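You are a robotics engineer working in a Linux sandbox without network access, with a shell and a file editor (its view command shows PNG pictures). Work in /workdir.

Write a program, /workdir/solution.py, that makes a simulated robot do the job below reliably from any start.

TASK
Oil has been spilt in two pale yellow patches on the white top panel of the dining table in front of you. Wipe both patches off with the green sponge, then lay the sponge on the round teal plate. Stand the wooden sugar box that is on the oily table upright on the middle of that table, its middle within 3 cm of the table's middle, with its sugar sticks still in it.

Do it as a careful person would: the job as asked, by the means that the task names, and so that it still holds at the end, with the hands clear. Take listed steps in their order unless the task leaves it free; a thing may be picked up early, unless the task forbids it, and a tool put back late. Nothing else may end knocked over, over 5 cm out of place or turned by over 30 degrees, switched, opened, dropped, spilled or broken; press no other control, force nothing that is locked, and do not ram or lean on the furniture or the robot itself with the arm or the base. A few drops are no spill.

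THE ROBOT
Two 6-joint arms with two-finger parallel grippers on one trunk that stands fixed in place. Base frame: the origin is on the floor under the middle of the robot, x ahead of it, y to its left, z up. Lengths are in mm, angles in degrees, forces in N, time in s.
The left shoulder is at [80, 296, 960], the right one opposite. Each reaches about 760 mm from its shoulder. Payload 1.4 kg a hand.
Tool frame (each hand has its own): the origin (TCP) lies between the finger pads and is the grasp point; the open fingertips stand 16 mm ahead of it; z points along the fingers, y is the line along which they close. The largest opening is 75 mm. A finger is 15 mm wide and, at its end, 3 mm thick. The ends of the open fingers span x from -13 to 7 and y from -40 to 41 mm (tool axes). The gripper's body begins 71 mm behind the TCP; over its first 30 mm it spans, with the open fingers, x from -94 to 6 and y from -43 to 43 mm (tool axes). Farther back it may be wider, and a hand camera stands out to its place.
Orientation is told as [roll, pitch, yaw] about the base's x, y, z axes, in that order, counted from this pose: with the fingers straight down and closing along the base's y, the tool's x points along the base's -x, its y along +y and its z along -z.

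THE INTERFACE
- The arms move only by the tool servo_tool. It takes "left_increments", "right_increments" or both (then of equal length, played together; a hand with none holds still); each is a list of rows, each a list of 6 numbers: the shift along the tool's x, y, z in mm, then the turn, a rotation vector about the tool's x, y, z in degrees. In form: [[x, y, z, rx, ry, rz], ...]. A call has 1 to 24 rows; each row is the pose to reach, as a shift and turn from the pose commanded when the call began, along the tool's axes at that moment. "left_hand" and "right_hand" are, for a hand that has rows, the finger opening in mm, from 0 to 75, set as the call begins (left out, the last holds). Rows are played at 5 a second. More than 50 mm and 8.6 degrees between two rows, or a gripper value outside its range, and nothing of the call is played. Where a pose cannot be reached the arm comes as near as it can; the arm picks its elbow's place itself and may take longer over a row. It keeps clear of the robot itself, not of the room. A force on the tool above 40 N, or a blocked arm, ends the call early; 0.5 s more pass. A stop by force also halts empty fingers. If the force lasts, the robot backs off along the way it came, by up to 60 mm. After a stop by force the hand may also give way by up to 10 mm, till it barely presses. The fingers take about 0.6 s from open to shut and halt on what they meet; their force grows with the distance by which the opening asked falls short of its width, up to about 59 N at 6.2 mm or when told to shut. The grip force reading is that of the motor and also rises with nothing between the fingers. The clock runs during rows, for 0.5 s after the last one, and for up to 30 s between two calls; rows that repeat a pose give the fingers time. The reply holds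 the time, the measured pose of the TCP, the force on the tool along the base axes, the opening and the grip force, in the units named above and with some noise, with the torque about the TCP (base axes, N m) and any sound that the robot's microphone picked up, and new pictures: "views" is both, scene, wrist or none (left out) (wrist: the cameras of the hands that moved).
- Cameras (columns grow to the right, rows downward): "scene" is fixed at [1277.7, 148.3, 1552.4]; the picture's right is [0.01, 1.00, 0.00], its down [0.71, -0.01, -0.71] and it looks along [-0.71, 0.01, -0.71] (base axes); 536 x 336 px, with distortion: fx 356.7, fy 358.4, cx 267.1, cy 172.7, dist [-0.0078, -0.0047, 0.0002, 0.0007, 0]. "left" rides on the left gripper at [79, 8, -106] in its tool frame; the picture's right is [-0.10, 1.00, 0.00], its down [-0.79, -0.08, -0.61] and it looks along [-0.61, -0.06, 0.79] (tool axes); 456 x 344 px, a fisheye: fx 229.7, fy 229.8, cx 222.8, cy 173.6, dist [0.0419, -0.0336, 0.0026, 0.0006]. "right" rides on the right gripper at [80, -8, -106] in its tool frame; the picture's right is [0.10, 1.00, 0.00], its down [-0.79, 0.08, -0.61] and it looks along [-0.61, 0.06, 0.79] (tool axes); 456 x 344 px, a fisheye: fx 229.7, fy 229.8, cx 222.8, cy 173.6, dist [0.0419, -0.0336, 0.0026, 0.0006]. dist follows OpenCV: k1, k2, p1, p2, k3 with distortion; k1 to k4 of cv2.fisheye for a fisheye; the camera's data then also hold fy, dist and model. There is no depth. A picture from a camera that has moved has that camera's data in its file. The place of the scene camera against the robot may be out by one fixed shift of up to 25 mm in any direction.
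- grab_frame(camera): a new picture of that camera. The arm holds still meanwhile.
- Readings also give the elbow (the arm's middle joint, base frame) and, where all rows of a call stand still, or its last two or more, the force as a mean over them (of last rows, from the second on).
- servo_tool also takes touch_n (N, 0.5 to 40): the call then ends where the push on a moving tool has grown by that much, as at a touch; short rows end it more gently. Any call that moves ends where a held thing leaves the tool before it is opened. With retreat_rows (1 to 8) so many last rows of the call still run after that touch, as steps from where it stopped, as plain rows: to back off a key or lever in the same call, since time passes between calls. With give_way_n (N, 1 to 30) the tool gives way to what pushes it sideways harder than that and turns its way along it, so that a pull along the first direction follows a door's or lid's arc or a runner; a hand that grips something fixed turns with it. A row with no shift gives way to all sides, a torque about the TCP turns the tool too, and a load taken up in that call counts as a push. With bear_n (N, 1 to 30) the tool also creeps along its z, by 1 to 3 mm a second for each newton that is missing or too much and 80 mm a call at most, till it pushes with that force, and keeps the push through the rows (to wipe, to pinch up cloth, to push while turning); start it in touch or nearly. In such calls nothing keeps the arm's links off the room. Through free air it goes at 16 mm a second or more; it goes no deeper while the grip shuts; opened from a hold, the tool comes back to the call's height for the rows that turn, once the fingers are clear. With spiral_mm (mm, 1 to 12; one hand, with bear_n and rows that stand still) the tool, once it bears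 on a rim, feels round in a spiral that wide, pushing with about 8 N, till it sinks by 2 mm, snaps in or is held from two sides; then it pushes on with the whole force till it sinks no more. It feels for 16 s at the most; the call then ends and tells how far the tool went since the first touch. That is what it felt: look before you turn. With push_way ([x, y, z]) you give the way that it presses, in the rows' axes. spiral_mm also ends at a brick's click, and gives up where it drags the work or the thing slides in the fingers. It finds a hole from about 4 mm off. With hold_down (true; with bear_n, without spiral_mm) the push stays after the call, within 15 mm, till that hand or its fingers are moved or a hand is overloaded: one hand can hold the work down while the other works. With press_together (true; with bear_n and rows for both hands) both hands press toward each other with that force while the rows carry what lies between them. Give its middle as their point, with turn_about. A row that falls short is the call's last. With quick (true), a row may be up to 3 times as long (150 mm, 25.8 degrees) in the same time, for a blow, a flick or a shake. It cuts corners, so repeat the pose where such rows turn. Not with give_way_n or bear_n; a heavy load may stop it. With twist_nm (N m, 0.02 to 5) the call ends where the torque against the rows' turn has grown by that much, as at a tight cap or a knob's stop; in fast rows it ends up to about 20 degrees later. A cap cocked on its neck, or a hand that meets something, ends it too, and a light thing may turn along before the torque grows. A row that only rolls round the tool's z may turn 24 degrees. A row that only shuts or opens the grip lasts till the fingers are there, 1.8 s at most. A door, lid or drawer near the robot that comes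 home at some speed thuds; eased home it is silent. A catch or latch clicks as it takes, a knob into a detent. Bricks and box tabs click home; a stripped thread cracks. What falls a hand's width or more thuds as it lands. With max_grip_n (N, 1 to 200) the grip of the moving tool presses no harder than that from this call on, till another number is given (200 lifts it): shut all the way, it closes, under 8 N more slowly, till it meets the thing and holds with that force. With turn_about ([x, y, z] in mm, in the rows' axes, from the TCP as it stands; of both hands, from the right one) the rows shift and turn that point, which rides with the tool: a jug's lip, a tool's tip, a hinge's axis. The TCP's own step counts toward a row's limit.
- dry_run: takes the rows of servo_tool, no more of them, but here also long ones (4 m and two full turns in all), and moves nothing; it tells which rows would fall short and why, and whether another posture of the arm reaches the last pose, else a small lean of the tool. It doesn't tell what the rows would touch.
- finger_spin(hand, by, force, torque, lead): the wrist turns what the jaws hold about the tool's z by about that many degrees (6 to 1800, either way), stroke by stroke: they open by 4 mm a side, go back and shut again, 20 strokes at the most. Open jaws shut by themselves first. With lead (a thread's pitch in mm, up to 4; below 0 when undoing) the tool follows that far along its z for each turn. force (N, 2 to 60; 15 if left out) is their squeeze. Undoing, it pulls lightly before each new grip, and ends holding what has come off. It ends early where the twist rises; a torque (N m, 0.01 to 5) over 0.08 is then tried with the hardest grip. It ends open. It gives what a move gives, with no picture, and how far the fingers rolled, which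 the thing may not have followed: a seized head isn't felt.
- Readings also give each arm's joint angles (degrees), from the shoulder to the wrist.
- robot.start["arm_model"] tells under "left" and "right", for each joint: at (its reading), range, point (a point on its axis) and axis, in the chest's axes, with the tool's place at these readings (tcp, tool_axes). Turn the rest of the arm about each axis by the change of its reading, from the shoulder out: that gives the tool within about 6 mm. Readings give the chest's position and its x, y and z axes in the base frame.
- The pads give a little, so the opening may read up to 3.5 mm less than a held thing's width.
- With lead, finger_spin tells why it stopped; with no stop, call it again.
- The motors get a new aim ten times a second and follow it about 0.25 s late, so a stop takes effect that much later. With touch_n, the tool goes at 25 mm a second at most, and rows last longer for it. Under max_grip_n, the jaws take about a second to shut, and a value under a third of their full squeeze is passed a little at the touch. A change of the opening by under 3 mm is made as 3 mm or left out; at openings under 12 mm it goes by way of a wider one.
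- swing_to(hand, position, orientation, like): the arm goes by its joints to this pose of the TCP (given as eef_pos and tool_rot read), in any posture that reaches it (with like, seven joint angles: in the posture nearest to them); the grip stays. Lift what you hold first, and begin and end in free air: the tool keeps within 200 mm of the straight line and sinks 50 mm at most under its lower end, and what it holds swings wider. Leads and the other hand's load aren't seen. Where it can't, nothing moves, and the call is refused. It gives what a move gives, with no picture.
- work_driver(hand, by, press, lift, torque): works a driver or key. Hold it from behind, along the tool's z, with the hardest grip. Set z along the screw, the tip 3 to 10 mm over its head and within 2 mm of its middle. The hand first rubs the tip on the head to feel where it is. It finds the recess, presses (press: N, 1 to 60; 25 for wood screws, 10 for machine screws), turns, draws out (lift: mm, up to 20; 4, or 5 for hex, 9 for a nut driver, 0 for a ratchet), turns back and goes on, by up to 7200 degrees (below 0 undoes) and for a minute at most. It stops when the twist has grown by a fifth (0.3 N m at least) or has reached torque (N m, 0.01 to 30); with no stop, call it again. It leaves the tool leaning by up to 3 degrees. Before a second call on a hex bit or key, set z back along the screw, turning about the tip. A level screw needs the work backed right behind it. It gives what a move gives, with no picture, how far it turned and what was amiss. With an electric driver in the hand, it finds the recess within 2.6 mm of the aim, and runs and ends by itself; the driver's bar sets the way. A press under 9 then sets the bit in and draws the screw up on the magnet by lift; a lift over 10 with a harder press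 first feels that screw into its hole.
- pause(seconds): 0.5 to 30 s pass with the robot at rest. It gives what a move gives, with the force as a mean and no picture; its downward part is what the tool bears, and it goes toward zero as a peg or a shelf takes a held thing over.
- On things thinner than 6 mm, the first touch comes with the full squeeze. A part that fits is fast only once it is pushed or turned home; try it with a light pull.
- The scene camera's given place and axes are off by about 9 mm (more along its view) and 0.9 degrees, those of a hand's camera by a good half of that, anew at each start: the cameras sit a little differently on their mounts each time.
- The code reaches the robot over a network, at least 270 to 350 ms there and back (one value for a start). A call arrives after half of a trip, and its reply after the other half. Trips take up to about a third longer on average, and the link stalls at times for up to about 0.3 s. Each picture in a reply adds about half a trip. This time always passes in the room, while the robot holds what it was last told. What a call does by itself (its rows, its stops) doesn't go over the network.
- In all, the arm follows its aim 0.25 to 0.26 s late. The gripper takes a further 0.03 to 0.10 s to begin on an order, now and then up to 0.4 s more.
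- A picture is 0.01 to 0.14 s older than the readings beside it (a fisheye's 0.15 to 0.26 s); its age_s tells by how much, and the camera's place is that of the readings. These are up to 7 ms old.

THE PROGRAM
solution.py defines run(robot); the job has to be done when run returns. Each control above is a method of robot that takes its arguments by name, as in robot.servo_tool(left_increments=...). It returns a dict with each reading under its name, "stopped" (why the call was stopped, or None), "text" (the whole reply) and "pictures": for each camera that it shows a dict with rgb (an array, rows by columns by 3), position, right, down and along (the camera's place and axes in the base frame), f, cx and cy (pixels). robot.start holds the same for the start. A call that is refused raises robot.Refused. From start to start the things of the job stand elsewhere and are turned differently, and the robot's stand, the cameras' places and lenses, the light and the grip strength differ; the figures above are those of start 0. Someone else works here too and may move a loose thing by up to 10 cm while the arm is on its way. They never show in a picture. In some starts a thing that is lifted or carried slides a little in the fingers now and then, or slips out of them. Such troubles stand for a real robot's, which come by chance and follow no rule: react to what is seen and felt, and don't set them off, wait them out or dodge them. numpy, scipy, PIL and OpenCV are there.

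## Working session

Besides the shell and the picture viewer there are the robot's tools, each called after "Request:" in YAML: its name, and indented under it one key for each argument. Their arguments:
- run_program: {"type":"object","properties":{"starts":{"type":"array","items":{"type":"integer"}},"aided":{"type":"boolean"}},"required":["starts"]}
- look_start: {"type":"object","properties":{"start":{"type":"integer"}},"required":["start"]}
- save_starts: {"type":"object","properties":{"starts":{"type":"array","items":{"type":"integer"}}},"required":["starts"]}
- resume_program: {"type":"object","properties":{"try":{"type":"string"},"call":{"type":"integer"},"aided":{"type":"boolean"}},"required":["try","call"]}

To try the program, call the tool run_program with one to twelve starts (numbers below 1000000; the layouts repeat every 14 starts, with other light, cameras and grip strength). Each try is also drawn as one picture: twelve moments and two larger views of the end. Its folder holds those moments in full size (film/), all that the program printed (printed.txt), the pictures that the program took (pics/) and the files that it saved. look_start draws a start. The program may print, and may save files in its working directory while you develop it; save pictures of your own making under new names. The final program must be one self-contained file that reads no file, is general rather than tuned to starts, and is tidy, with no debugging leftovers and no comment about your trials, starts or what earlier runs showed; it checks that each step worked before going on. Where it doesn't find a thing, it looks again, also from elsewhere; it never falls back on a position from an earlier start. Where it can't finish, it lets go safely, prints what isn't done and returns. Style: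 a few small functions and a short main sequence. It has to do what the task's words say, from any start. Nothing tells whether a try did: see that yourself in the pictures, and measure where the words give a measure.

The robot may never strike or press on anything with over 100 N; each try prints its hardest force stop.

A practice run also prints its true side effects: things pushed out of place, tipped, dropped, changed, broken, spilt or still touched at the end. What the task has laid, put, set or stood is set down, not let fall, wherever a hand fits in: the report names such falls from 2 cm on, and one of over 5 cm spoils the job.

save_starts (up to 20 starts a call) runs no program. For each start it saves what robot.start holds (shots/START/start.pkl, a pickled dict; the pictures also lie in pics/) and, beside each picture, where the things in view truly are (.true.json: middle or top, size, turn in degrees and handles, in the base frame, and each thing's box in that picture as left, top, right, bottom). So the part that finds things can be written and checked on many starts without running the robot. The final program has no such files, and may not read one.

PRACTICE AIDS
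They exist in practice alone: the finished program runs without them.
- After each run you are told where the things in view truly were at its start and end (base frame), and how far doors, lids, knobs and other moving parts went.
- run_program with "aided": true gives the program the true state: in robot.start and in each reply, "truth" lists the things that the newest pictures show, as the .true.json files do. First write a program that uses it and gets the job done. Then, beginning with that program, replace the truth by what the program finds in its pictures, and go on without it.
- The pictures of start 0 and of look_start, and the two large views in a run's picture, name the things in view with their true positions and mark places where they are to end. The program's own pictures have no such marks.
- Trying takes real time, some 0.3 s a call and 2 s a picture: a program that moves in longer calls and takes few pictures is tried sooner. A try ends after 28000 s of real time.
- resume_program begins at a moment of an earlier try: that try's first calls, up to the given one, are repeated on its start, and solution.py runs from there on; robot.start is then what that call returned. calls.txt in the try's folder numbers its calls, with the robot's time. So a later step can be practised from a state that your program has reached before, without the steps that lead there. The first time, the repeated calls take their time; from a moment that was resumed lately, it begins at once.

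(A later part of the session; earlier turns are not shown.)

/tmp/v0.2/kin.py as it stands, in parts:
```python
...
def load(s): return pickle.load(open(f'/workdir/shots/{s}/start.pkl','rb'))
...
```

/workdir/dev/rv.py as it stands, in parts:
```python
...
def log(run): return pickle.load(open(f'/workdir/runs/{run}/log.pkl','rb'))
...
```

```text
                                                                                                                                                                                                                                                                                                                                                                                                                                                                                                                                                                                                                                                                                                                                                                                                                                                                                                                                                                                                                                                                                                                                                                                                                                                                                                                                                                                                                                                                                                                                                            end

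start 14: the program ran to its end; ended at 238 s after 130 calls; force stops 0; side effects: none; picture: runs/013_start14/film.png
truly, at the start (base frame, mm): sponge middle [334.0, -64.0, 766.0]; teal plate middle [377.0, 308.0, 758.0], turned 15.0 degrees; wooden sugar box middle [615.0, 223.0, 777.0], turned 0.0 degrees; first dining table top [605.0, 90.0, 750.0], turned 0.0 degrees; sugar stick middle [615.0, 198.0, 759.0], turned 0.0 degrees; sugar stick middle [615.0, 223.0, 759.0], turned 0.0 degrees; sugar stick middle [615.0, 248.0, 759.0], turned 0.0 degrees
truly, at the end (base frame, mm): sponge middle [371.0, 301.0, 772.0]; teal plate middle [377.0, 308.0, 758.0], turned 15.0 degrees; wooden sugar box middle [601.0, 93.0, 777.0], turned -1.0 degrees; first dining table top [605.0, 90.0, 750.0], turned 0.0 degrees
2.6 l n3 [591.9 142.5 789.6] [0.1, -24.9, 0.6] F[7.4, -0.8, 0.9] gap 5.5 59.2N   
  123 t225.5 l n10 [593.2 140.7 787.5] [-0.5, -25.2, 0.8] F[2.8, 0.4, 2.5] gap 5.5 59.0N  {'bear_n': 1.5} 
  124 t228.6 l n6 [593.4 141.6 788.4] [-0.6, -25.2, 0.8] F[0.1, 0.0, 1.2] gap 75.0 0.1N 75  
  125 t230.5 l n5 [592.3 141.  819. ] [-0.2, -24.9, 0.6] F[2.2, -0.9, -2.0] gap 75.0 0.0N   
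  126 t232.4 l n4 [595.1 140.1 916.8] [-0.7, -26.6, 0.8] F[-12.7, 4.2, -2.7] gap 75.0 0.3N   
  127 t235.5 l n11 [293.6 399.3 978.7] [0.6, 0.6, -0.2] F[4.0, 0.5, 1.5] gap 75.0 0.0N   
## box_centred
    [128] scene  sponge [365 304   1] 0.96 plate [377 307  -4] 0.93 box [604  95  -1] 0.97 table [606.7  90.8   0.3]
## box_centred -> True
## sponge_laid
    [129] scene  sponge [366 304   2] 0.96 plate [377 307  -4] 0.93 box [604  95  -1] 0.98 table [606.7  90.8   0.3]
    [130] scene  sponge [366 304   2] 0.96 plate [377 307  -4] 0.92 box [604  95  -1] 0.98 table [606.7  90.8   0.3]
## sponge_laid -> True
## let_go
                                                                                                                                                                                                                                                                                                                                                                                                                                                                                                                                                                                                                                                                                                                                                                                                                                                                                                                                                                                                                                                                                                                                                                                                                                                                                                                                                                                                                                                                                                                                                            end

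start 15: the program ran to its end; ended at 185 s after 101 calls; force stops 0; side effects: none; picture: runs/013_start15/film.png
truly, at the start (base frame, mm): sponge middle [450.0, -150.0, 766.0]; teal plate middle [355.0, 168.0, 758.0], turned 19.0 degrees; wooden sugar box middle [606.0, 164.0, 777.0], turned 0.0 degrees; first dining table top [605.0, 40.0, 750.0], turned 0.0 degrees; sugar stick middle [606.0, 139.0, 759.0], turned 0.0 degrees; sugar stick middle [606.0, 164.0, 759.0], turned 0.0 degrees; sugar stick middle [606.0, 189.0, 759.0], turned 0.0 degrees
truly, at the end (base frame, mm): sponge middle [352.0, 160.0, 772.0]; teal plate middle [355.0, 168.0, 758.0], turned 19.0 degrees; wooden sugar box middle [610.0, 34.0, 777.0], turned 0.0 degrees; first dining table top [605.0, 40.0, 750.0], turned 0.0 degrees
69.7 l n3 [585.   71.8 787.8] [-0.4, -30.5, 1.2] F[2.6, -0.2, -0.3] gap 5.5 57.9N   
  94 t172.7 l n10 [585.1  71.1 787.3] [-0.6, -30.6, 1.2] F[3.7, -1.8, 3.8] gap 5.5 57.4N  {'bear_n': 1.5} 
  95 t175.6 l n6 [584.9  72.  787.5] [-0.5, -30.5, 1.2] F[-4.0, 1.7, -0.8] gap 75.0 0.1N 75  
  96 t177.4 l n5 [582.   70.8 820.7] [-0.3, -29.7, 1.2] F[-7.5, 3.4, -2.1] gap 75.0 0.0N   
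  97 t179.1 l n4 [585.8  69.9 915. ] [-1.1, -31.6, 1.6] F[7.4, -2.3, 2.7] gap 75.0 0.0N   
  98 t182.4 l n12 [291.3 387.4 975. ] [0.6, 0.6, 0.2] F[-1.2, -0.9, -1.7] gap 75.0 0.1N   
## box_centred
    [99] scene  sponge [334 143  61] 0.94 plate [346 136   2] 0.64 box [600  16   4] 0.88 table [595.5  21.3   0.9]
## box_centred -> True
## sponge_laid
    [100] scene  sponge [335 143  65] 0.93 plate [346 136   0] 0.65 box [598  17   1] 0.87 table [595.5  21.3   0.9]
    [101] scene  sponge [335 143  61] 0.96 plate [345 136  -2] 0.67 box [601  17   3] 0.88 table [595.5  21.3   0.9]
## sponge_laid -> True
## let_go
                                                                                                                                                                                                                                                                                                                                                                                                                                                                                                                                                                                                                                                                                                                                                                                                                                                                                                                                                                                                                                                                                                                                                                                                                                                                                                                                                                                                                                                                                                                                                            end

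start 26: the program ran to its end; ended at 187 s after 101 calls; force stops 0; side effects: none; picture: runs/013_start26/film.png
truly, at the start (base frame, mm): sponge middle [450.0, -150.0, 766.0]; teal plate middle [398.0, 176.0, 758.0], turned 92.0 degrees; wooden sugar box middle [640.0, 180.0, 777.0], turned 0.0 degrees; first dining table top [605.0, 40.0, 750.0], turned 0.0 degrees; sugar stick middle [640.0, 155.0, 759.0], turned 0.0 degrees; sugar stick middle [640.0, 180.0, 759.0], turned 0.0 degrees; sugar stick middle [640.0, 205.0, 759.0], turned 0.0 degrees
truly, at the end (base frame, mm): sponge middle [385.0, 179.0, 772.0]; teal plate middle [398.0, 176.0, 758.0], turned 92.0 degrees; wooden sugar box middle [603.0, 46.0, 777.0], turned 0.0 degrees; first dining table top [605.0, 40.0, 750.0], turned 0.0 degrees
3 t171.9 l n3 [580.3  79.7 789.6] [-0.2, -38.2, 0.4] F[7.4, -2.1, 0.9] gap 5.6 55.5N   
  94 t174.8 l n10 [581.2  77.7 787.4] [-0.9, -38.6, 0.7] F[1.5, 0.4, 2.9] gap 5.6 56.0N  {'bear_n': 1.5} 
  95 t177.3 l n6 [583.6  76.9 787.1] [-1.4, -39.4, 1.4] F[-2.0, 2.1, 1.9] gap 75.2 0.1N 75  
  96 t179.2 l n5 [581.2  78.2 820.7] [0.5, -37.0, 0.3] F[-7.6, 4.9, -1.8] gap 75.2 0.0N   
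  97 t180.9 l n4 [582.7  76.8 903.2] [0.0, -38.2, 0.2] F[2.9, -0.6, -1.3] gap 75.2 0.1N   
  98 t184.2 l n12 [264.7 392.6 972. ] [-0.2, -0.3, -0.1] F[3.9, 1.2, 0.0] gap 75.2 0.0N   
## box_centred
    [99] scene  sponge [366 173  53] 0.98 plate [373 162   0] 0.39 box [594  34   1] 0.93 table [593.8  29.4   0.3]
## box_centred -> True
## sponge_laid
    [100] scene  sponge [366 173  53] 0.98 plate [375 161   3] 0.41 box [594  34   3] 0.92 table [593.8  29.4   0.3]
    [101] scene  sponge [365 174  54] 0.97 plate [373 162   1] 0.40 box [594  34   1] 0.92 table [593.8  29.4   0.3]
## sponge_laid -> True
## let_go
                                                                                                                                                                                                                                                                                                                                                                                                                                                                                                                                                                                                                                                                                                                                                                                                                                                                                                                                                                                                                                                                                                                                                                                                                                                                                                                                                                                                                                                                                                                                                            end

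start 28: the program ran to its end; ended at 231 s after 129 calls; force stops 0; side effects: none; picture: runs/013_start28/film.png
truly, at the start (base frame, mm): sponge middle [334.0, -64.0, 766.0]; teal plate middle [377.0, 308.0, 758.0], turned 15.0 degrees; wooden sugar box middle [615.0, 223.0, 777.0], turned 0.0 degrees; first dining table top [605.0, 90.0, 750.0], turned 0.0 degrees; sugar stick middle [615.0, 223.0, 759.0], turned 0.0 degrees; sugar stick middle [615.0, 198.0, 759.0], turned 0.0 degrees; sugar stick middle [615.0, 248.0, 759.0], turned 0.0 degrees
truly, at the end (base frame, mm): sponge middle [374.0, 302.0, 772.0]; teal plate middle [377.0, 308.0, 758.0], turned 15.0 degrees; wooden sugar box middle [602.0, 92.0, 777.0], turned -2.0 degrees; first dining table top [605.0, 90.0, 750.0], turned 0.0 degrees
 n3 [601.6 141.6 787.3] [-0.7, -25.5, 0.2] F[3.2, -0.8, 1.3] gap 5.4 59.2N   
  122 t218.2 l n10 [601.6 141.5 786.9] [-0.7, -25.7, 0.2] F[8.0, -2.6, 2.5] gap 5.4 59.2N  {'bear_n': 1.5} 
  123 t221.1 l n6 [601.9 142.3 787. ] [-0.8, -25.7, 0.2] F[0.2, -0.3, 0.1] gap 74.9 0.1N 75  
  124 t222.9 l n5 [598.2 142.3 819.5] [0.1, -24.3, -0.2] F[-6.0, 2.0, -1.6] gap 74.9 0.1N   
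  125 t224.6 l n4 [602.3 140.2 914. ] [-0.5, -26.7, -0.2] F[9.4, -2.7, 2.0] gap 74.9 0.1N   
  126 t227.8 l n11 [300.1 401.3 978.2] [0.4, 0.8, -0.1] F[-1.4, -1.4, -1.3] gap 74.9 0.0N   
## box_centred
    [127] scene  sponge [380 307  -2] 0.97 plate [387 307   1] 0.91 box [609  91  -2] 0.98 table [611.7  90.6  -0.4]
## box_centred -> True
## sponge_laid
    [128] scene  sponge [380 307  -1] 0.97 plate [387 307   1] 0.90 box [609  91  -2] 0.97 table [611.7  90.6  -0.4]
    [129] scene  sponge [380 307  -2] 0.97 plate [387 307  -3] 0.90 box [609  91  -2] 0.97 table [611.7  90.6  -0.4]
## sponge_laid -> True
## let_go
                                                                                                                                                                                                                                                                                                                                                                                                                                                                                                                                                                                                                                                                                                                                                                                                                                                                                                                                                                                                                                                                                                                                                                                                                                                                                                                                                                                                                                                                                                                                                            end

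start 38: the program ran to its end; ended at 232 s after 123 calls; force stops 0; side effects: none; picture: runs/013_start38/film.png
truly, at the start (base frame, mm): sponge middle [450.0, -150.0, 766.0]; teal plate middle [345.0, 287.0, 758.0], turned -107.0 degrees; wooden sugar box middle [626.0, 212.0, 777.0], turned 0.0 degrees; first dining table top [605.0, 40.0, 750.0], turned 0.0 degrees; sugar stick middle [626.0, 212.0, 759.0], turned 0.0 degrees; sugar stick middle [626.0, 237.0, 759.0], turned 0.0 degrees; sugar stick middle [626.0, 187.0, 759.0], turned 0.0 degrees
truly, at the end (base frame, mm): sponge middle [346.0, 286.0, 772.0]; teal plate middle [345.0, 287.0, 758.0], turned -107.0 degrees; wooden sugar box middle [604.0, 40.0, 777.0], turned 0.0 degrees; first dining table top [605.0, 40.0, 750.0], turned 0.0 degrees
1 l n2 [587.9  82.4 791.7] [-0.5, -30.4, 0.6] F[7.8, -2.3, 0.5] gap 5.6 52.5N   
  116 t219.0 l n10 [588.4  80.2 789.8] [-1.3, -30.8, 0.8] F[5.0, -1.5, 2.2] gap 5.6 52.7N  {'bear_n': 1.5} 
  117 t221.9 l n6 [588.4  80.7 789.9] [-1.4, -30.6, 0.8] F[-3.6, 2.2, -0.1] gap 75.1 0.0N 75  
  118 t223.8 l n5 [586.4  77.9 825.3] [0.2, -29.8, -0.1] F[-2.3, 1.9, -1.1] gap 75.1 0.0N   
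  119 t225.6 l n4 [587.2  78.1 912.2] [-0.2, -30.6, 0.1] F[5.2, -3.5, 1.0] gap 75.1 0.0N   
  120 t228.8 l n12 [284.4 386.2 977.7] [0.1, -0.5, 0.1] F[4.8, 0.5, 1.4] gap 75.1 0.0N   
## box_centred
    [121] scene  sponge [337 281  -3] 0.96 plate [339 273   0] 0.96 box [595  28   0] 0.97 table [595.7  31.    0. ]
## box_centred -> True
## sponge_laid
    [122] scene  sponge [338 281  -2] 0.96 plate [339 273  -4] 0.97 box [595  28   0] 0.97 table [595.7  31.    0. ]
    [123] scene  sponge [337 281  -3] 0.97 plate [339 273  -3] 0.96 box [595  28   0] 0.97 table [595.7  31.    0. ]
## sponge_laid -> True
## let_go
                                                                                                                                                                                                                                                                                                                                                                                                                                                                                                                                                                                                                                                                                                                                                                                                                                                                                                                                                                                                                                                                                                                                                                                                                                                                                                                                                                                                                                                                                                                                                            end

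start 45: the program ran to its end; ended at 227 s after 124 calls; force stops 0; side effects: none; picture: runs/013_start45/film.png
truly, at the start (base frame, mm): sponge middle [500.0, -150.0, 766.0]; teal plate middle [406.0, 141.0, 758.0], turned -93.0 degrees; wooden sugar box middle [679.0, 273.0, 777.0], turned 0.0 degrees; first dining table top [655.0, 40.0, 750.0], turned 0.0 degrees
truly, at the end (base frame, mm): sponge middle [408.0, 153.0, 772.0]; teal plate middle [406.0, 141.0, 758.0], turned -94.0 degrees; wooden sugar box middle [660.0, 38.0, 777.0], turned 1.0 degrees; first dining table top [655.0, 40.0, 750.0], turned 0.0 degrees
 l n2 [620.3  96.8 791.3] [0.1, -38.1, -0.1] F[7.5, -2.8, -0.7] gap 5.6 56.0N   
  117 t214.2 l n10 [626.7  91.9 788.4] [-1.7, -39.9, 1.2] F[-2.8, 1.6, 3.3] gap 5.6 55.5N  {'bear_n': 1.5} 
  118 t217.1 l n6 [626.7  92.2 788.9] [-1.9, -39.8, 1.3] F[-2.1, 1.1, 0.5] gap 74.8 0.1N 75  
  119 t219.2 l n6 [626.   93.3 821.9] [0.1, -37.7, 0.3] F[8.5, -2.7, -0.8] gap 74.8 0.1N   
  120 t220.9 l n4 [625.3  92.7 899.6] [0.3, -37.8, -0.3] F[3.5, -1.7, -1.8] gap 74.8 0.0N   
  121 t224.2 l n12 [295.6 402.6 986.2] [-0.1, -1.0, 0.0] F[5.1, 0.7, 1.8] gap 74.8 0.0N   
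## box_centred
    [122] scene  sponge [400 163  54] 0.93 plate [405 145  -4] 0.72 box [656  42   1] 0.96 table [651.4  45.   -0.2]
## box_centred -> True
## sponge_laid
    [123] scene  sponge [400 163  54] 0.94 plate [405 146  -3] 0.70 box [656  42   1] 0.96 table [651.4  45.   -0.2]
    [124] scene  sponge [400 163  54] 0.94 plate [405 145  -2] 0.72 box [656  42   1] 0.96 table [651.4  45.   -0.2]
## sponge_laid -> True
## let_go
                                                                                                                                                                                                                                                                                                                                                                                                                                                                                                                                                                                                                                                                                                                                                                                                                                                                                                                                                                                                                                                                                                                                                                                                                                                                                                                                                                                                                                                                                                                                                            end

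start 52: the program ran to its end; ended at 222 s after 121 calls; force stops 0; side effects: none; picture: runs/013_start52/film.png
truly, at the start (base frame, mm): sponge middle [450.0, -150.0, 766.0]; teal plate middle [345.0, 287.0, 758.0], turned -107.0 degrees; wooden sugar box middle [626.0, 212.0, 777.0], turned 0.0 degrees; first dining table top [605.0, 40.0, 750.0], turned 0.0 degrees; sugar stick middle [626.0, 212.0, 759.0], turned 0.0 degrees; sugar stick middle [626.0, 237.0, 759.0], turned 0.0 degrees; sugar stick middle [626.0, 187.0, 759.0], turned 0.0 degrees
truly, at the end (base frame, mm): sponge middle [352.0, 282.0, 772.0]; teal plate middle [345.0, 287.0, 758.0], turned -107.0 degrees; wooden sugar box middle [601.0, 34.0, 777.0], turned -1.0 degrees; first dining table top [605.0, 40.0, 750.0], turned 0.0 degrees
n2 [583.7  98.1 790.4] [-0.1, -29.6, -0.1] F[4.0, -0.8, -0.6] gap 5.8 53.1N   
  114 t210.0 l n10 [586.7  94.9 788. ] [-1.2, -30.4, 0.2] F[-1.1, 0.6, 3.4] gap 5.8 53.0N  {'bear_n': 1.5} 
  115 t212.9 l n6 [587.   95.  787.8] [-1.4, -30.4, 0.2] F[3.3, -1.5, 0.6] gap 74.9 0.0N 75  
  116 t214.8 l n5 [585.5  96.  816.9] [0.1, -29.2, -0.1] F[-0.4, 0.2, -2.4] gap 74.9 0.1N   
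  117 t216.5 l n4 [585.6  95.4 899.5] [0.3, -30.0, -0.2] F[-8.4, 3.5, -4.1] gap 74.9 0.0N   
  118 t219.6 l n11 [288.1 408.3 979.8] [-0.3, -1.3, 0.1] F[2.7, 0.1, -1.1] gap 74.9 0.1N   
## box_centred
    [119] scene  sponge [341 292   0] 0.96 plate [349 288   0] 0.91 box [595  41  -1] 0.96 table [597.9  45.5  -0.4]
## box_centred -> True
## sponge_laid
    [120] scene  sponge [341 292   1] 0.96 plate [350 288  -1] 0.93 box [596  41  -1] 0.95 table [597.9  45.5  -0.4]
    [121] scene  sponge [341 292  -2] 0.96 plate [348 289   1] 0.93 box [595  42  -1] 0.96 table [597.9  45.5  -0.4]
## sponge_laid -> True
## let_go
                                                                                                                                                                                                                                                                                                                                                                                                                                                                                                                                                                                                                                                                                                                                                                                                                                                                                                                                                                                                                                                                                                                                                                                                                                                                                                                                                                                                                                                                                                                                                            end

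start 54: the program ran to its end; ended at 187 s after 107 calls; force stops 0; side effects: none; picture: runs/013_start54/film.png
truly, at the start (base frame, mm): sponge middle [450.0, -150.0, 766.0]; teal plate middle [398.0, 176.0, 758.0], turned 92.0 degrees; wooden sugar box middle [640.0, 180.0, 777.0], turned 0.0 degrees; first dining table top [605.0, 40.0, 750.0], turned 0.0 degrees
truly, at the end (base frame, mm): sponge middle [383.0, 180.0, 772.0]; teal plate middle [398.0, 176.0, 758.0], turned 92.0 degrees; wooden sugar box middle [603.0, 44.0, 777.0], turned 1.0 degrees; first dining table top [605.0, 40.0, 750.0], turned 0.0 degrees
.9 l n3 [574.7  91.3 791.9] [-0.2, -34.1, 0.3] F[3.6, -1.0, -0.3] gap 5.5 56.0N   
  100 t175.8 l n10 [575.9  88.8 788.9] [-1.1, -34.5, 0.5] F[2.8, -1.0, 3.8] gap 5.5 55.9N  {'bear_n': 1.5} 
  101 t178.2 l n6 [579.   88.1 789.5] [-1.2, -35.6, 1.0] F[0.1, 0.7, 1.3] gap 75.0 0.1N 75  
  102 t180.0 l n5 [575.8  90.1 823.9] [0.7, -32.9, 0.0] F[-6.7, 2.9, -1.7] gap 75.0 0.1N   
  103 t181.6 l n4 [577.1  88.8 907.3] [-0.1, -34.3, 0.2] F[8.2, -3.9, 1.0] gap 75.0 0.0N   
  104 t184.6 l n11 [284.5 406.7 971.6] [-0.3, -0.5, 0.1] F[3.3, 1.5, 1.8] gap 75.0 0.0N   
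## box_centred
    [105] scene  sponge [372 178  56] 0.97 plate [395 176   0] 0.94 box [606  46   0] 0.92 table [605.2  40.6   0.2]
## box_centred -> True
## sponge_laid
    [106] scene  sponge [372 178  56] 0.95 plate [394 175   1] 0.93 box [606  45   0] 0.91 table [605.2  40.6   0.2]
    [107] scene  sponge [372 178  55] 0.94 plate [394 176   0] 0.93 box [606  46   0] 0.91 table [605.2  40.6   0.2]
## sponge_laid -> True
## let_go
                                                                                                                                                                                                                                                                                                                                                                                                                                                                                                                                                                                                                                                                                                                                                                                                                                                                                                                                                                                                                                                                                                                                                                                                                                                                                                                                                                                                                                                                                                                                                            end
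```

```bash
cd /workdir; for r in runs/013_start*; do echo "== $r"; grep -E "Setback|STOPPED|oil (scene|wrist) \[a|Not done|Traceback" $r/printed.txt | tail -n +2 | cut -c1-250; done; cd dev; python jumps.py ../runs/013_start*; cd ..; grep -v '^$' runs/013_start12/printed.txt | cut -c1-200 | awk '/^## centre_box/{f=1} f' | head -n 32; python - <<'EOF'
import pickle
L=pickle.load(open('/workdir/runs/013_start12/log.pkl','rb'))
for i in range(80,len(L)):
    print(i,[(t['name'][-5:],[int(c) for c in t['centre']],t.get('tilt'),t.get('yaw')) for t in L[i][2].get('truth',[]) if 'sugar' in t['name']])
print([t for t in L[0][2]['truth'] if 'stick' in t['name']][0])
EOF
```

```text
== runs/013_start10
Setback: the fingers missed the sponge
== runs/013_start11
== runs/013_start12
== runs/013_start14
== runs/013_start15
== runs/013_start26
== runs/013_start28
== runs/013_start38
== runs/013_start45
Setback: the sponge slipped out of the fingers
== runs/013_start52
== runs/013_start54
Setback: the hand's camera does not find the box
== runs/013_start9
013_start10
013_start11
013_start12
013_start14
013_start15
013_start26
013_start28
013_start38 67:MOVED sponge[439, -16, 766]>[433, -17, 766]
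013_start45 16:MOVED sponge[502, -146, 770]>[500, -125, 766]
013_start52
013_start54
013_start9 65:slide sponge -7 z800 gap26.6
## centre_box
  76 t133.6 l n11 [505.1 221.  901.7] [-0.2, -10.0, -14.1] F[-12.6, 3.7, -2.5] gap 75.0 0.1N   
  77 t134.6 l n1 [501.1 221.7 898.3] [-0.4, -8.6, -14.1] F[-10.5, 3.1, -2.6] gap 75.0 0.0N  {'views': 'both'} 
    [77] scene  sponge [380 194  52] 0.95 plate [395 185   2] 0.92 box [641 191   0] 0.88 table [606.2  50.    0.2]
    [77] wrist box [626.7 210.  751.8  -0.8] score 0.97
    offset left [  5.3 -23.9   4.7]
  78 t137.4 l n6 [623.5 238.5 831.8] [-0.3, -33.8, -1.3] F[-3.1, 0.2, 0.4] gap 75.0 0.0N   
  79 t138.4 l n1 [623.4 238.5 832. ] [-0.4, -33.8, -1.3] F[-0.2, -0.3, 1.1] gap 75.0 0.0N  {'views': 'both'} 
    [79] scene  sponge [380 194  51] 0.96 plate [393 184   0] 0.91 box [640 191   0] 0.89 table [606.2  50.    0.2]
    [79] wrist box [643.4 195.9 754.1  -2.6] score 0.86
    offset left [  8.3 -18.6   8.8]
  80 t140.5 l n2 [622.2 243.8 825.2] [0.2, -34.0, -1.9] F[-2.8, -0.4, -0.7] gap 75.0 0.1N   
  81 t141.5 l n1 [621.9 244.1 825.6] [0.2, -33.9, -2.8] F[-1.5, -0.7, -0.3] gap 75.0 0.1N   
  82 t142.5 l n1 [621.6 244.7 829. ] [-0.1, -33.7, -2.6] F[-10.0, 0.3, -1.7] gap 75.0 0.1N   
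  83 t143.9 l n3 [629.2 243.2 805.8] [-0.2, -34.3, -2.6] F[-9.9, 2.1, 1.5] gap 75.0 0.0N   
  84 t144.9 l n1 [631.4 243.6 803.3] [-0.1, -34.3, -2.6] F[-6.8, 1.0, 0.3] gap 75.0 0.0N   
  85 t145.9 l n1 [632.4 243.8 802.3] [-0.2, -34.5, -2.6] F[2.9, -0.7, 1.3] gap 75.0 0.1N   
  86 t146.9 l n1 [628.  244.1 797.2] [-0.1, -33.6, -2.6] F[7.3, -1.4, -0.4] gap 75.0 0.1N   
  87 t147.9 l n1 [627.2 244.2 797.2] [0.4, -33.5, -2.7] F[-5.7, 0.9, 0.0] gap 75.0 0.0N   
  88 t148.9 l n1 [631.1 244.1 803.6] [0.3, -34.2, -2.6] F[-8.5, 1.1, -0.7] gap 75.0 0.0N   
  89 t150.3 l n3 [635.4 242.8 795. ] [-0.1, -34.9, -2.5] F[0.8, -0.3, 1.7] gap 75.0 0.0N   
  90 t151.5 l n2 [632.  242.8 785.3] [-0.1, -33.8, -2.6] F[-8.2, 1.5, 2.3] gap 75.0 0.0N   
  91 t154.5 l n8 [634.  242.5 784.8] [-0.4, -34.1, -2.5] F[3.9, -0.5, 1.8] gap 5.7 55.8N 0 {'max_grip_n': 200} 
  92 t155.7 l n2 [629.6 243.5 786.8] [0.4, -32.9, -3.0] F[-9.7, 1.7, -0.2] gap 5.7 56.0N   
  93 t156.9 l n2 [626.3 244.5 789.9] [0.5, -32.0, -2.9] F[0.6, -0.5, -3.7] gap 5.7 55.8N   
  94 t158.2 l n2 [632.5 244.6 795.6] [0.2, -33.4, -2.6] F[8.7, -1.9, -3.0] gap 5.7 56.0N   
  95 t161.0 l n10 [602.5 103.1 812.8] [-0.5, -35.7, 0.2] F[-1.5, 1.5, -2.3] gap 5.7 56.3N   
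  96 t162.1 l n1 [595.6 102.7 796.1] [0.7, -33.4, -0.1] F[2.4, -0.9, -0.3] gap 5.7 56.1N   
## put_down
  97 t163.3 l n2 [595.8 100.4 788.6] [-0.8, -34.4, 0.9] F[8.3, -4.1, -0.6] gap 5.7 56.1N   
  98 t166.1 l n10 [596.1  99.7 786. ] [-1.2, -34.6, 1.0] F[5.0, -2.3, 1.9] gap 5.7 56.0N  {'bear_n': 1.5} 
  99 t168.6 l n6 [597.4 100.  780.9] [-1.3, -35.4, 1.3] F[-2.7, 0.3, 0.5] gap 75.0 0.0N 75  
80 [('r box', [640, 180, 777], 0, 0.0), ('stick', [640, 205, 759], 0, 0.0), ('stick', [640, 180, 759], 0, 0.0), ('stick', [640, 155, 759], 0, 0.0)]
81 [('r box', [640, 180, 777], 0, 0.0), ('stick', [640, 205, 759], 0, 0.0), ('stick', [640, 180, 759], 0, 0.0), ('stick', [640, 155, 759], 0, 0.0)]
82 [('r box', [640, 180, 777], 0, 0.0), ('stick', [640, 205, 759], 0, 0.0), ('stick', [640, 180, 759], 0, 0.0), ('stick', [640, 155, 759], 0, 0.0)]
83 [('r box', [640, 180, 777], 0, 0.0), ('stick', [640, 205, 759], 0, 0.0), ('stick', [640, 180, 759], 0, 0.0), ('stick', [640, 155, 759], 0, 0.0)]
84 [('r box', [640, 180, 777], 0, 0.0), ('stick', [640, 205, 759], 0, 0.0), ('stick', [640, 180, 759], 0, 0.0), ('stick', [640, 155, 759], 0, 0.0)]
85 [('r box', [640, 180, 777], 0, 0.0), ('stick', [640, 205, 759], 0, 0.0), ('stick', [640, 180, 759], 0, 0.0), ('stick', [640, 155, 759], 0, 0.0)]
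86 [('r box', [640, 180, 777], 0, 0.0), ('stick', [640, 205, 759], 0, 0.0), ('stick', [640, 180, 759], 0, 0.0), ('stick', [640, 155, 759], 0, 0.0)]
87 [('r box', [640, 180, 777], 0, 0.0), ('stick', [640, 205, 759], 0, 0.0), ('stick', [640, 180, 759], 0, 0.0), ('stick', [640, 155, 759], 0, 0.0)]
88 [('r box', [640, 180, 777], 0, 0.0), ('stick', [640, 205, 759], 0, 0.0), ('stick', [640, 180, 759], 0, 0.0), ('stick', [640, 155, 759], 0, 0.0)]
89 [('r box', [640, 180, 777], 0, 0.0), ('stick', [640, 205, 759], 0, 0.0), ('stick', [640, 180, 759], 0, 0.0), ('stick', [640, 155, 759], 0, 0.0)]
90 [('r box', [640, 180, 777], 0, 0.0), ('stick', [640, 205, 759], 0, 0.0), ('stick', [640, 180, 759], 0, 0.0), ('stick', [640, 155, 759], 0, 0.0)]
91 [('r box', [640, 177, 778], 1, -1.0), ('stick', [642, 214, 765], 91, -2.0), ('stick', [640, 176, 760], 1, -1.0), ('stick', [639, 152, 760], 1, -1.0)]
92 [('r box', [636, 179, 779], 1, -1.0), ('stick', [637, 216, 766], 90, -2.0), ('stick', [635, 179, 761], 1, -1.0), ('stick', [635, 155, 761], 1, -1.0)]
93 [('r box', [632, 180, 782], 2, -2.0), ('stick', [633, 217, 768], 90, -2.0), ('stick', [631, 180, 763], 2, -1.0), ('stick', [630, 155, 763], 2, -1.0)]
94 [('r box', [638, 179, 787], 1, -2.0), ('stick', [639, 216, 774], 90, -2.0), ('stick', [637, 179, 768], 1, -1.0), ('stick', [637, 154, 768], 1, -2.0)]
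95 [('r box', [614, 47, 802], 2, 1.0), ('stick', [615, 85, 790], 89, 1.0), ('stick', [615, 48, 784], 2, 1.0), ('stick', [615, 23, 783], 2, 1.0)]
96 [('r box', [607, 48, 785], 2, 1.0), ('stick', [607, 86, 774], 88, 1.0), ('stick', [607, 49, 767], 2, 1.0), ('stick', [608, 24, 766], 2, 1.0)]
97 [('r box', [608, 45, 779], 1, 1.0), ('stick', [608, 83, 766], 89, 1.0), ('stick', [608, 46, 760], 1, 1.0), ('stick', [608, 21, 760], 1, 1.0)]
98 [('r box', [608, 44, 778], 0, 1.0), ('stick', [608, 82, 765], 90, 1.0), ('stick', [608, 45, 759], 0, 1.0), ('stick', [608, 20, 759], 0, 1.0)]
99 [('r box', [609, 40, 777], 0, 1.0), ('stick', [610, 52, 765], 79, 1.0), ('stick', [609, 40, 759], 0, 1.0), ('stick', [609, 16, 759], 0, 1.0)]
100 [('r box', [609, 40, 777], 0, 1.0), ('stick', [610, 53, 764], 90, 2.0), ('stick', [609, 40, 759], 0, 1.0), ('stick', [609, 16, 759], 0, 1.0)]
101 [('r box', [609, 40, 777], 0, 1.0), ('stick', [610, 53, 764], 90, 2.0), ('stick', [609, 40, 759], 0, 1.0), ('stick', [609, 16, 759], 0, 1.0)]
102 [('r box', [609, 40, 777], 0, 1.0)]
103 [('r box', [609, 40, 777], 0, 1.0)]
104 [('r box', [609, 40, 777], 0, 1.0)]
105 [('r box', [609, 40, 777], 0, 1.0)]
{'name': 'sugar stick', 'centre': [640.0, 155.0, 759.0], 'size': [100.0, 17.0, 6.0], 'yaw': 0.0, 'tilt': 0, 'foot_top_z': [756.0, 762.0]}
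```

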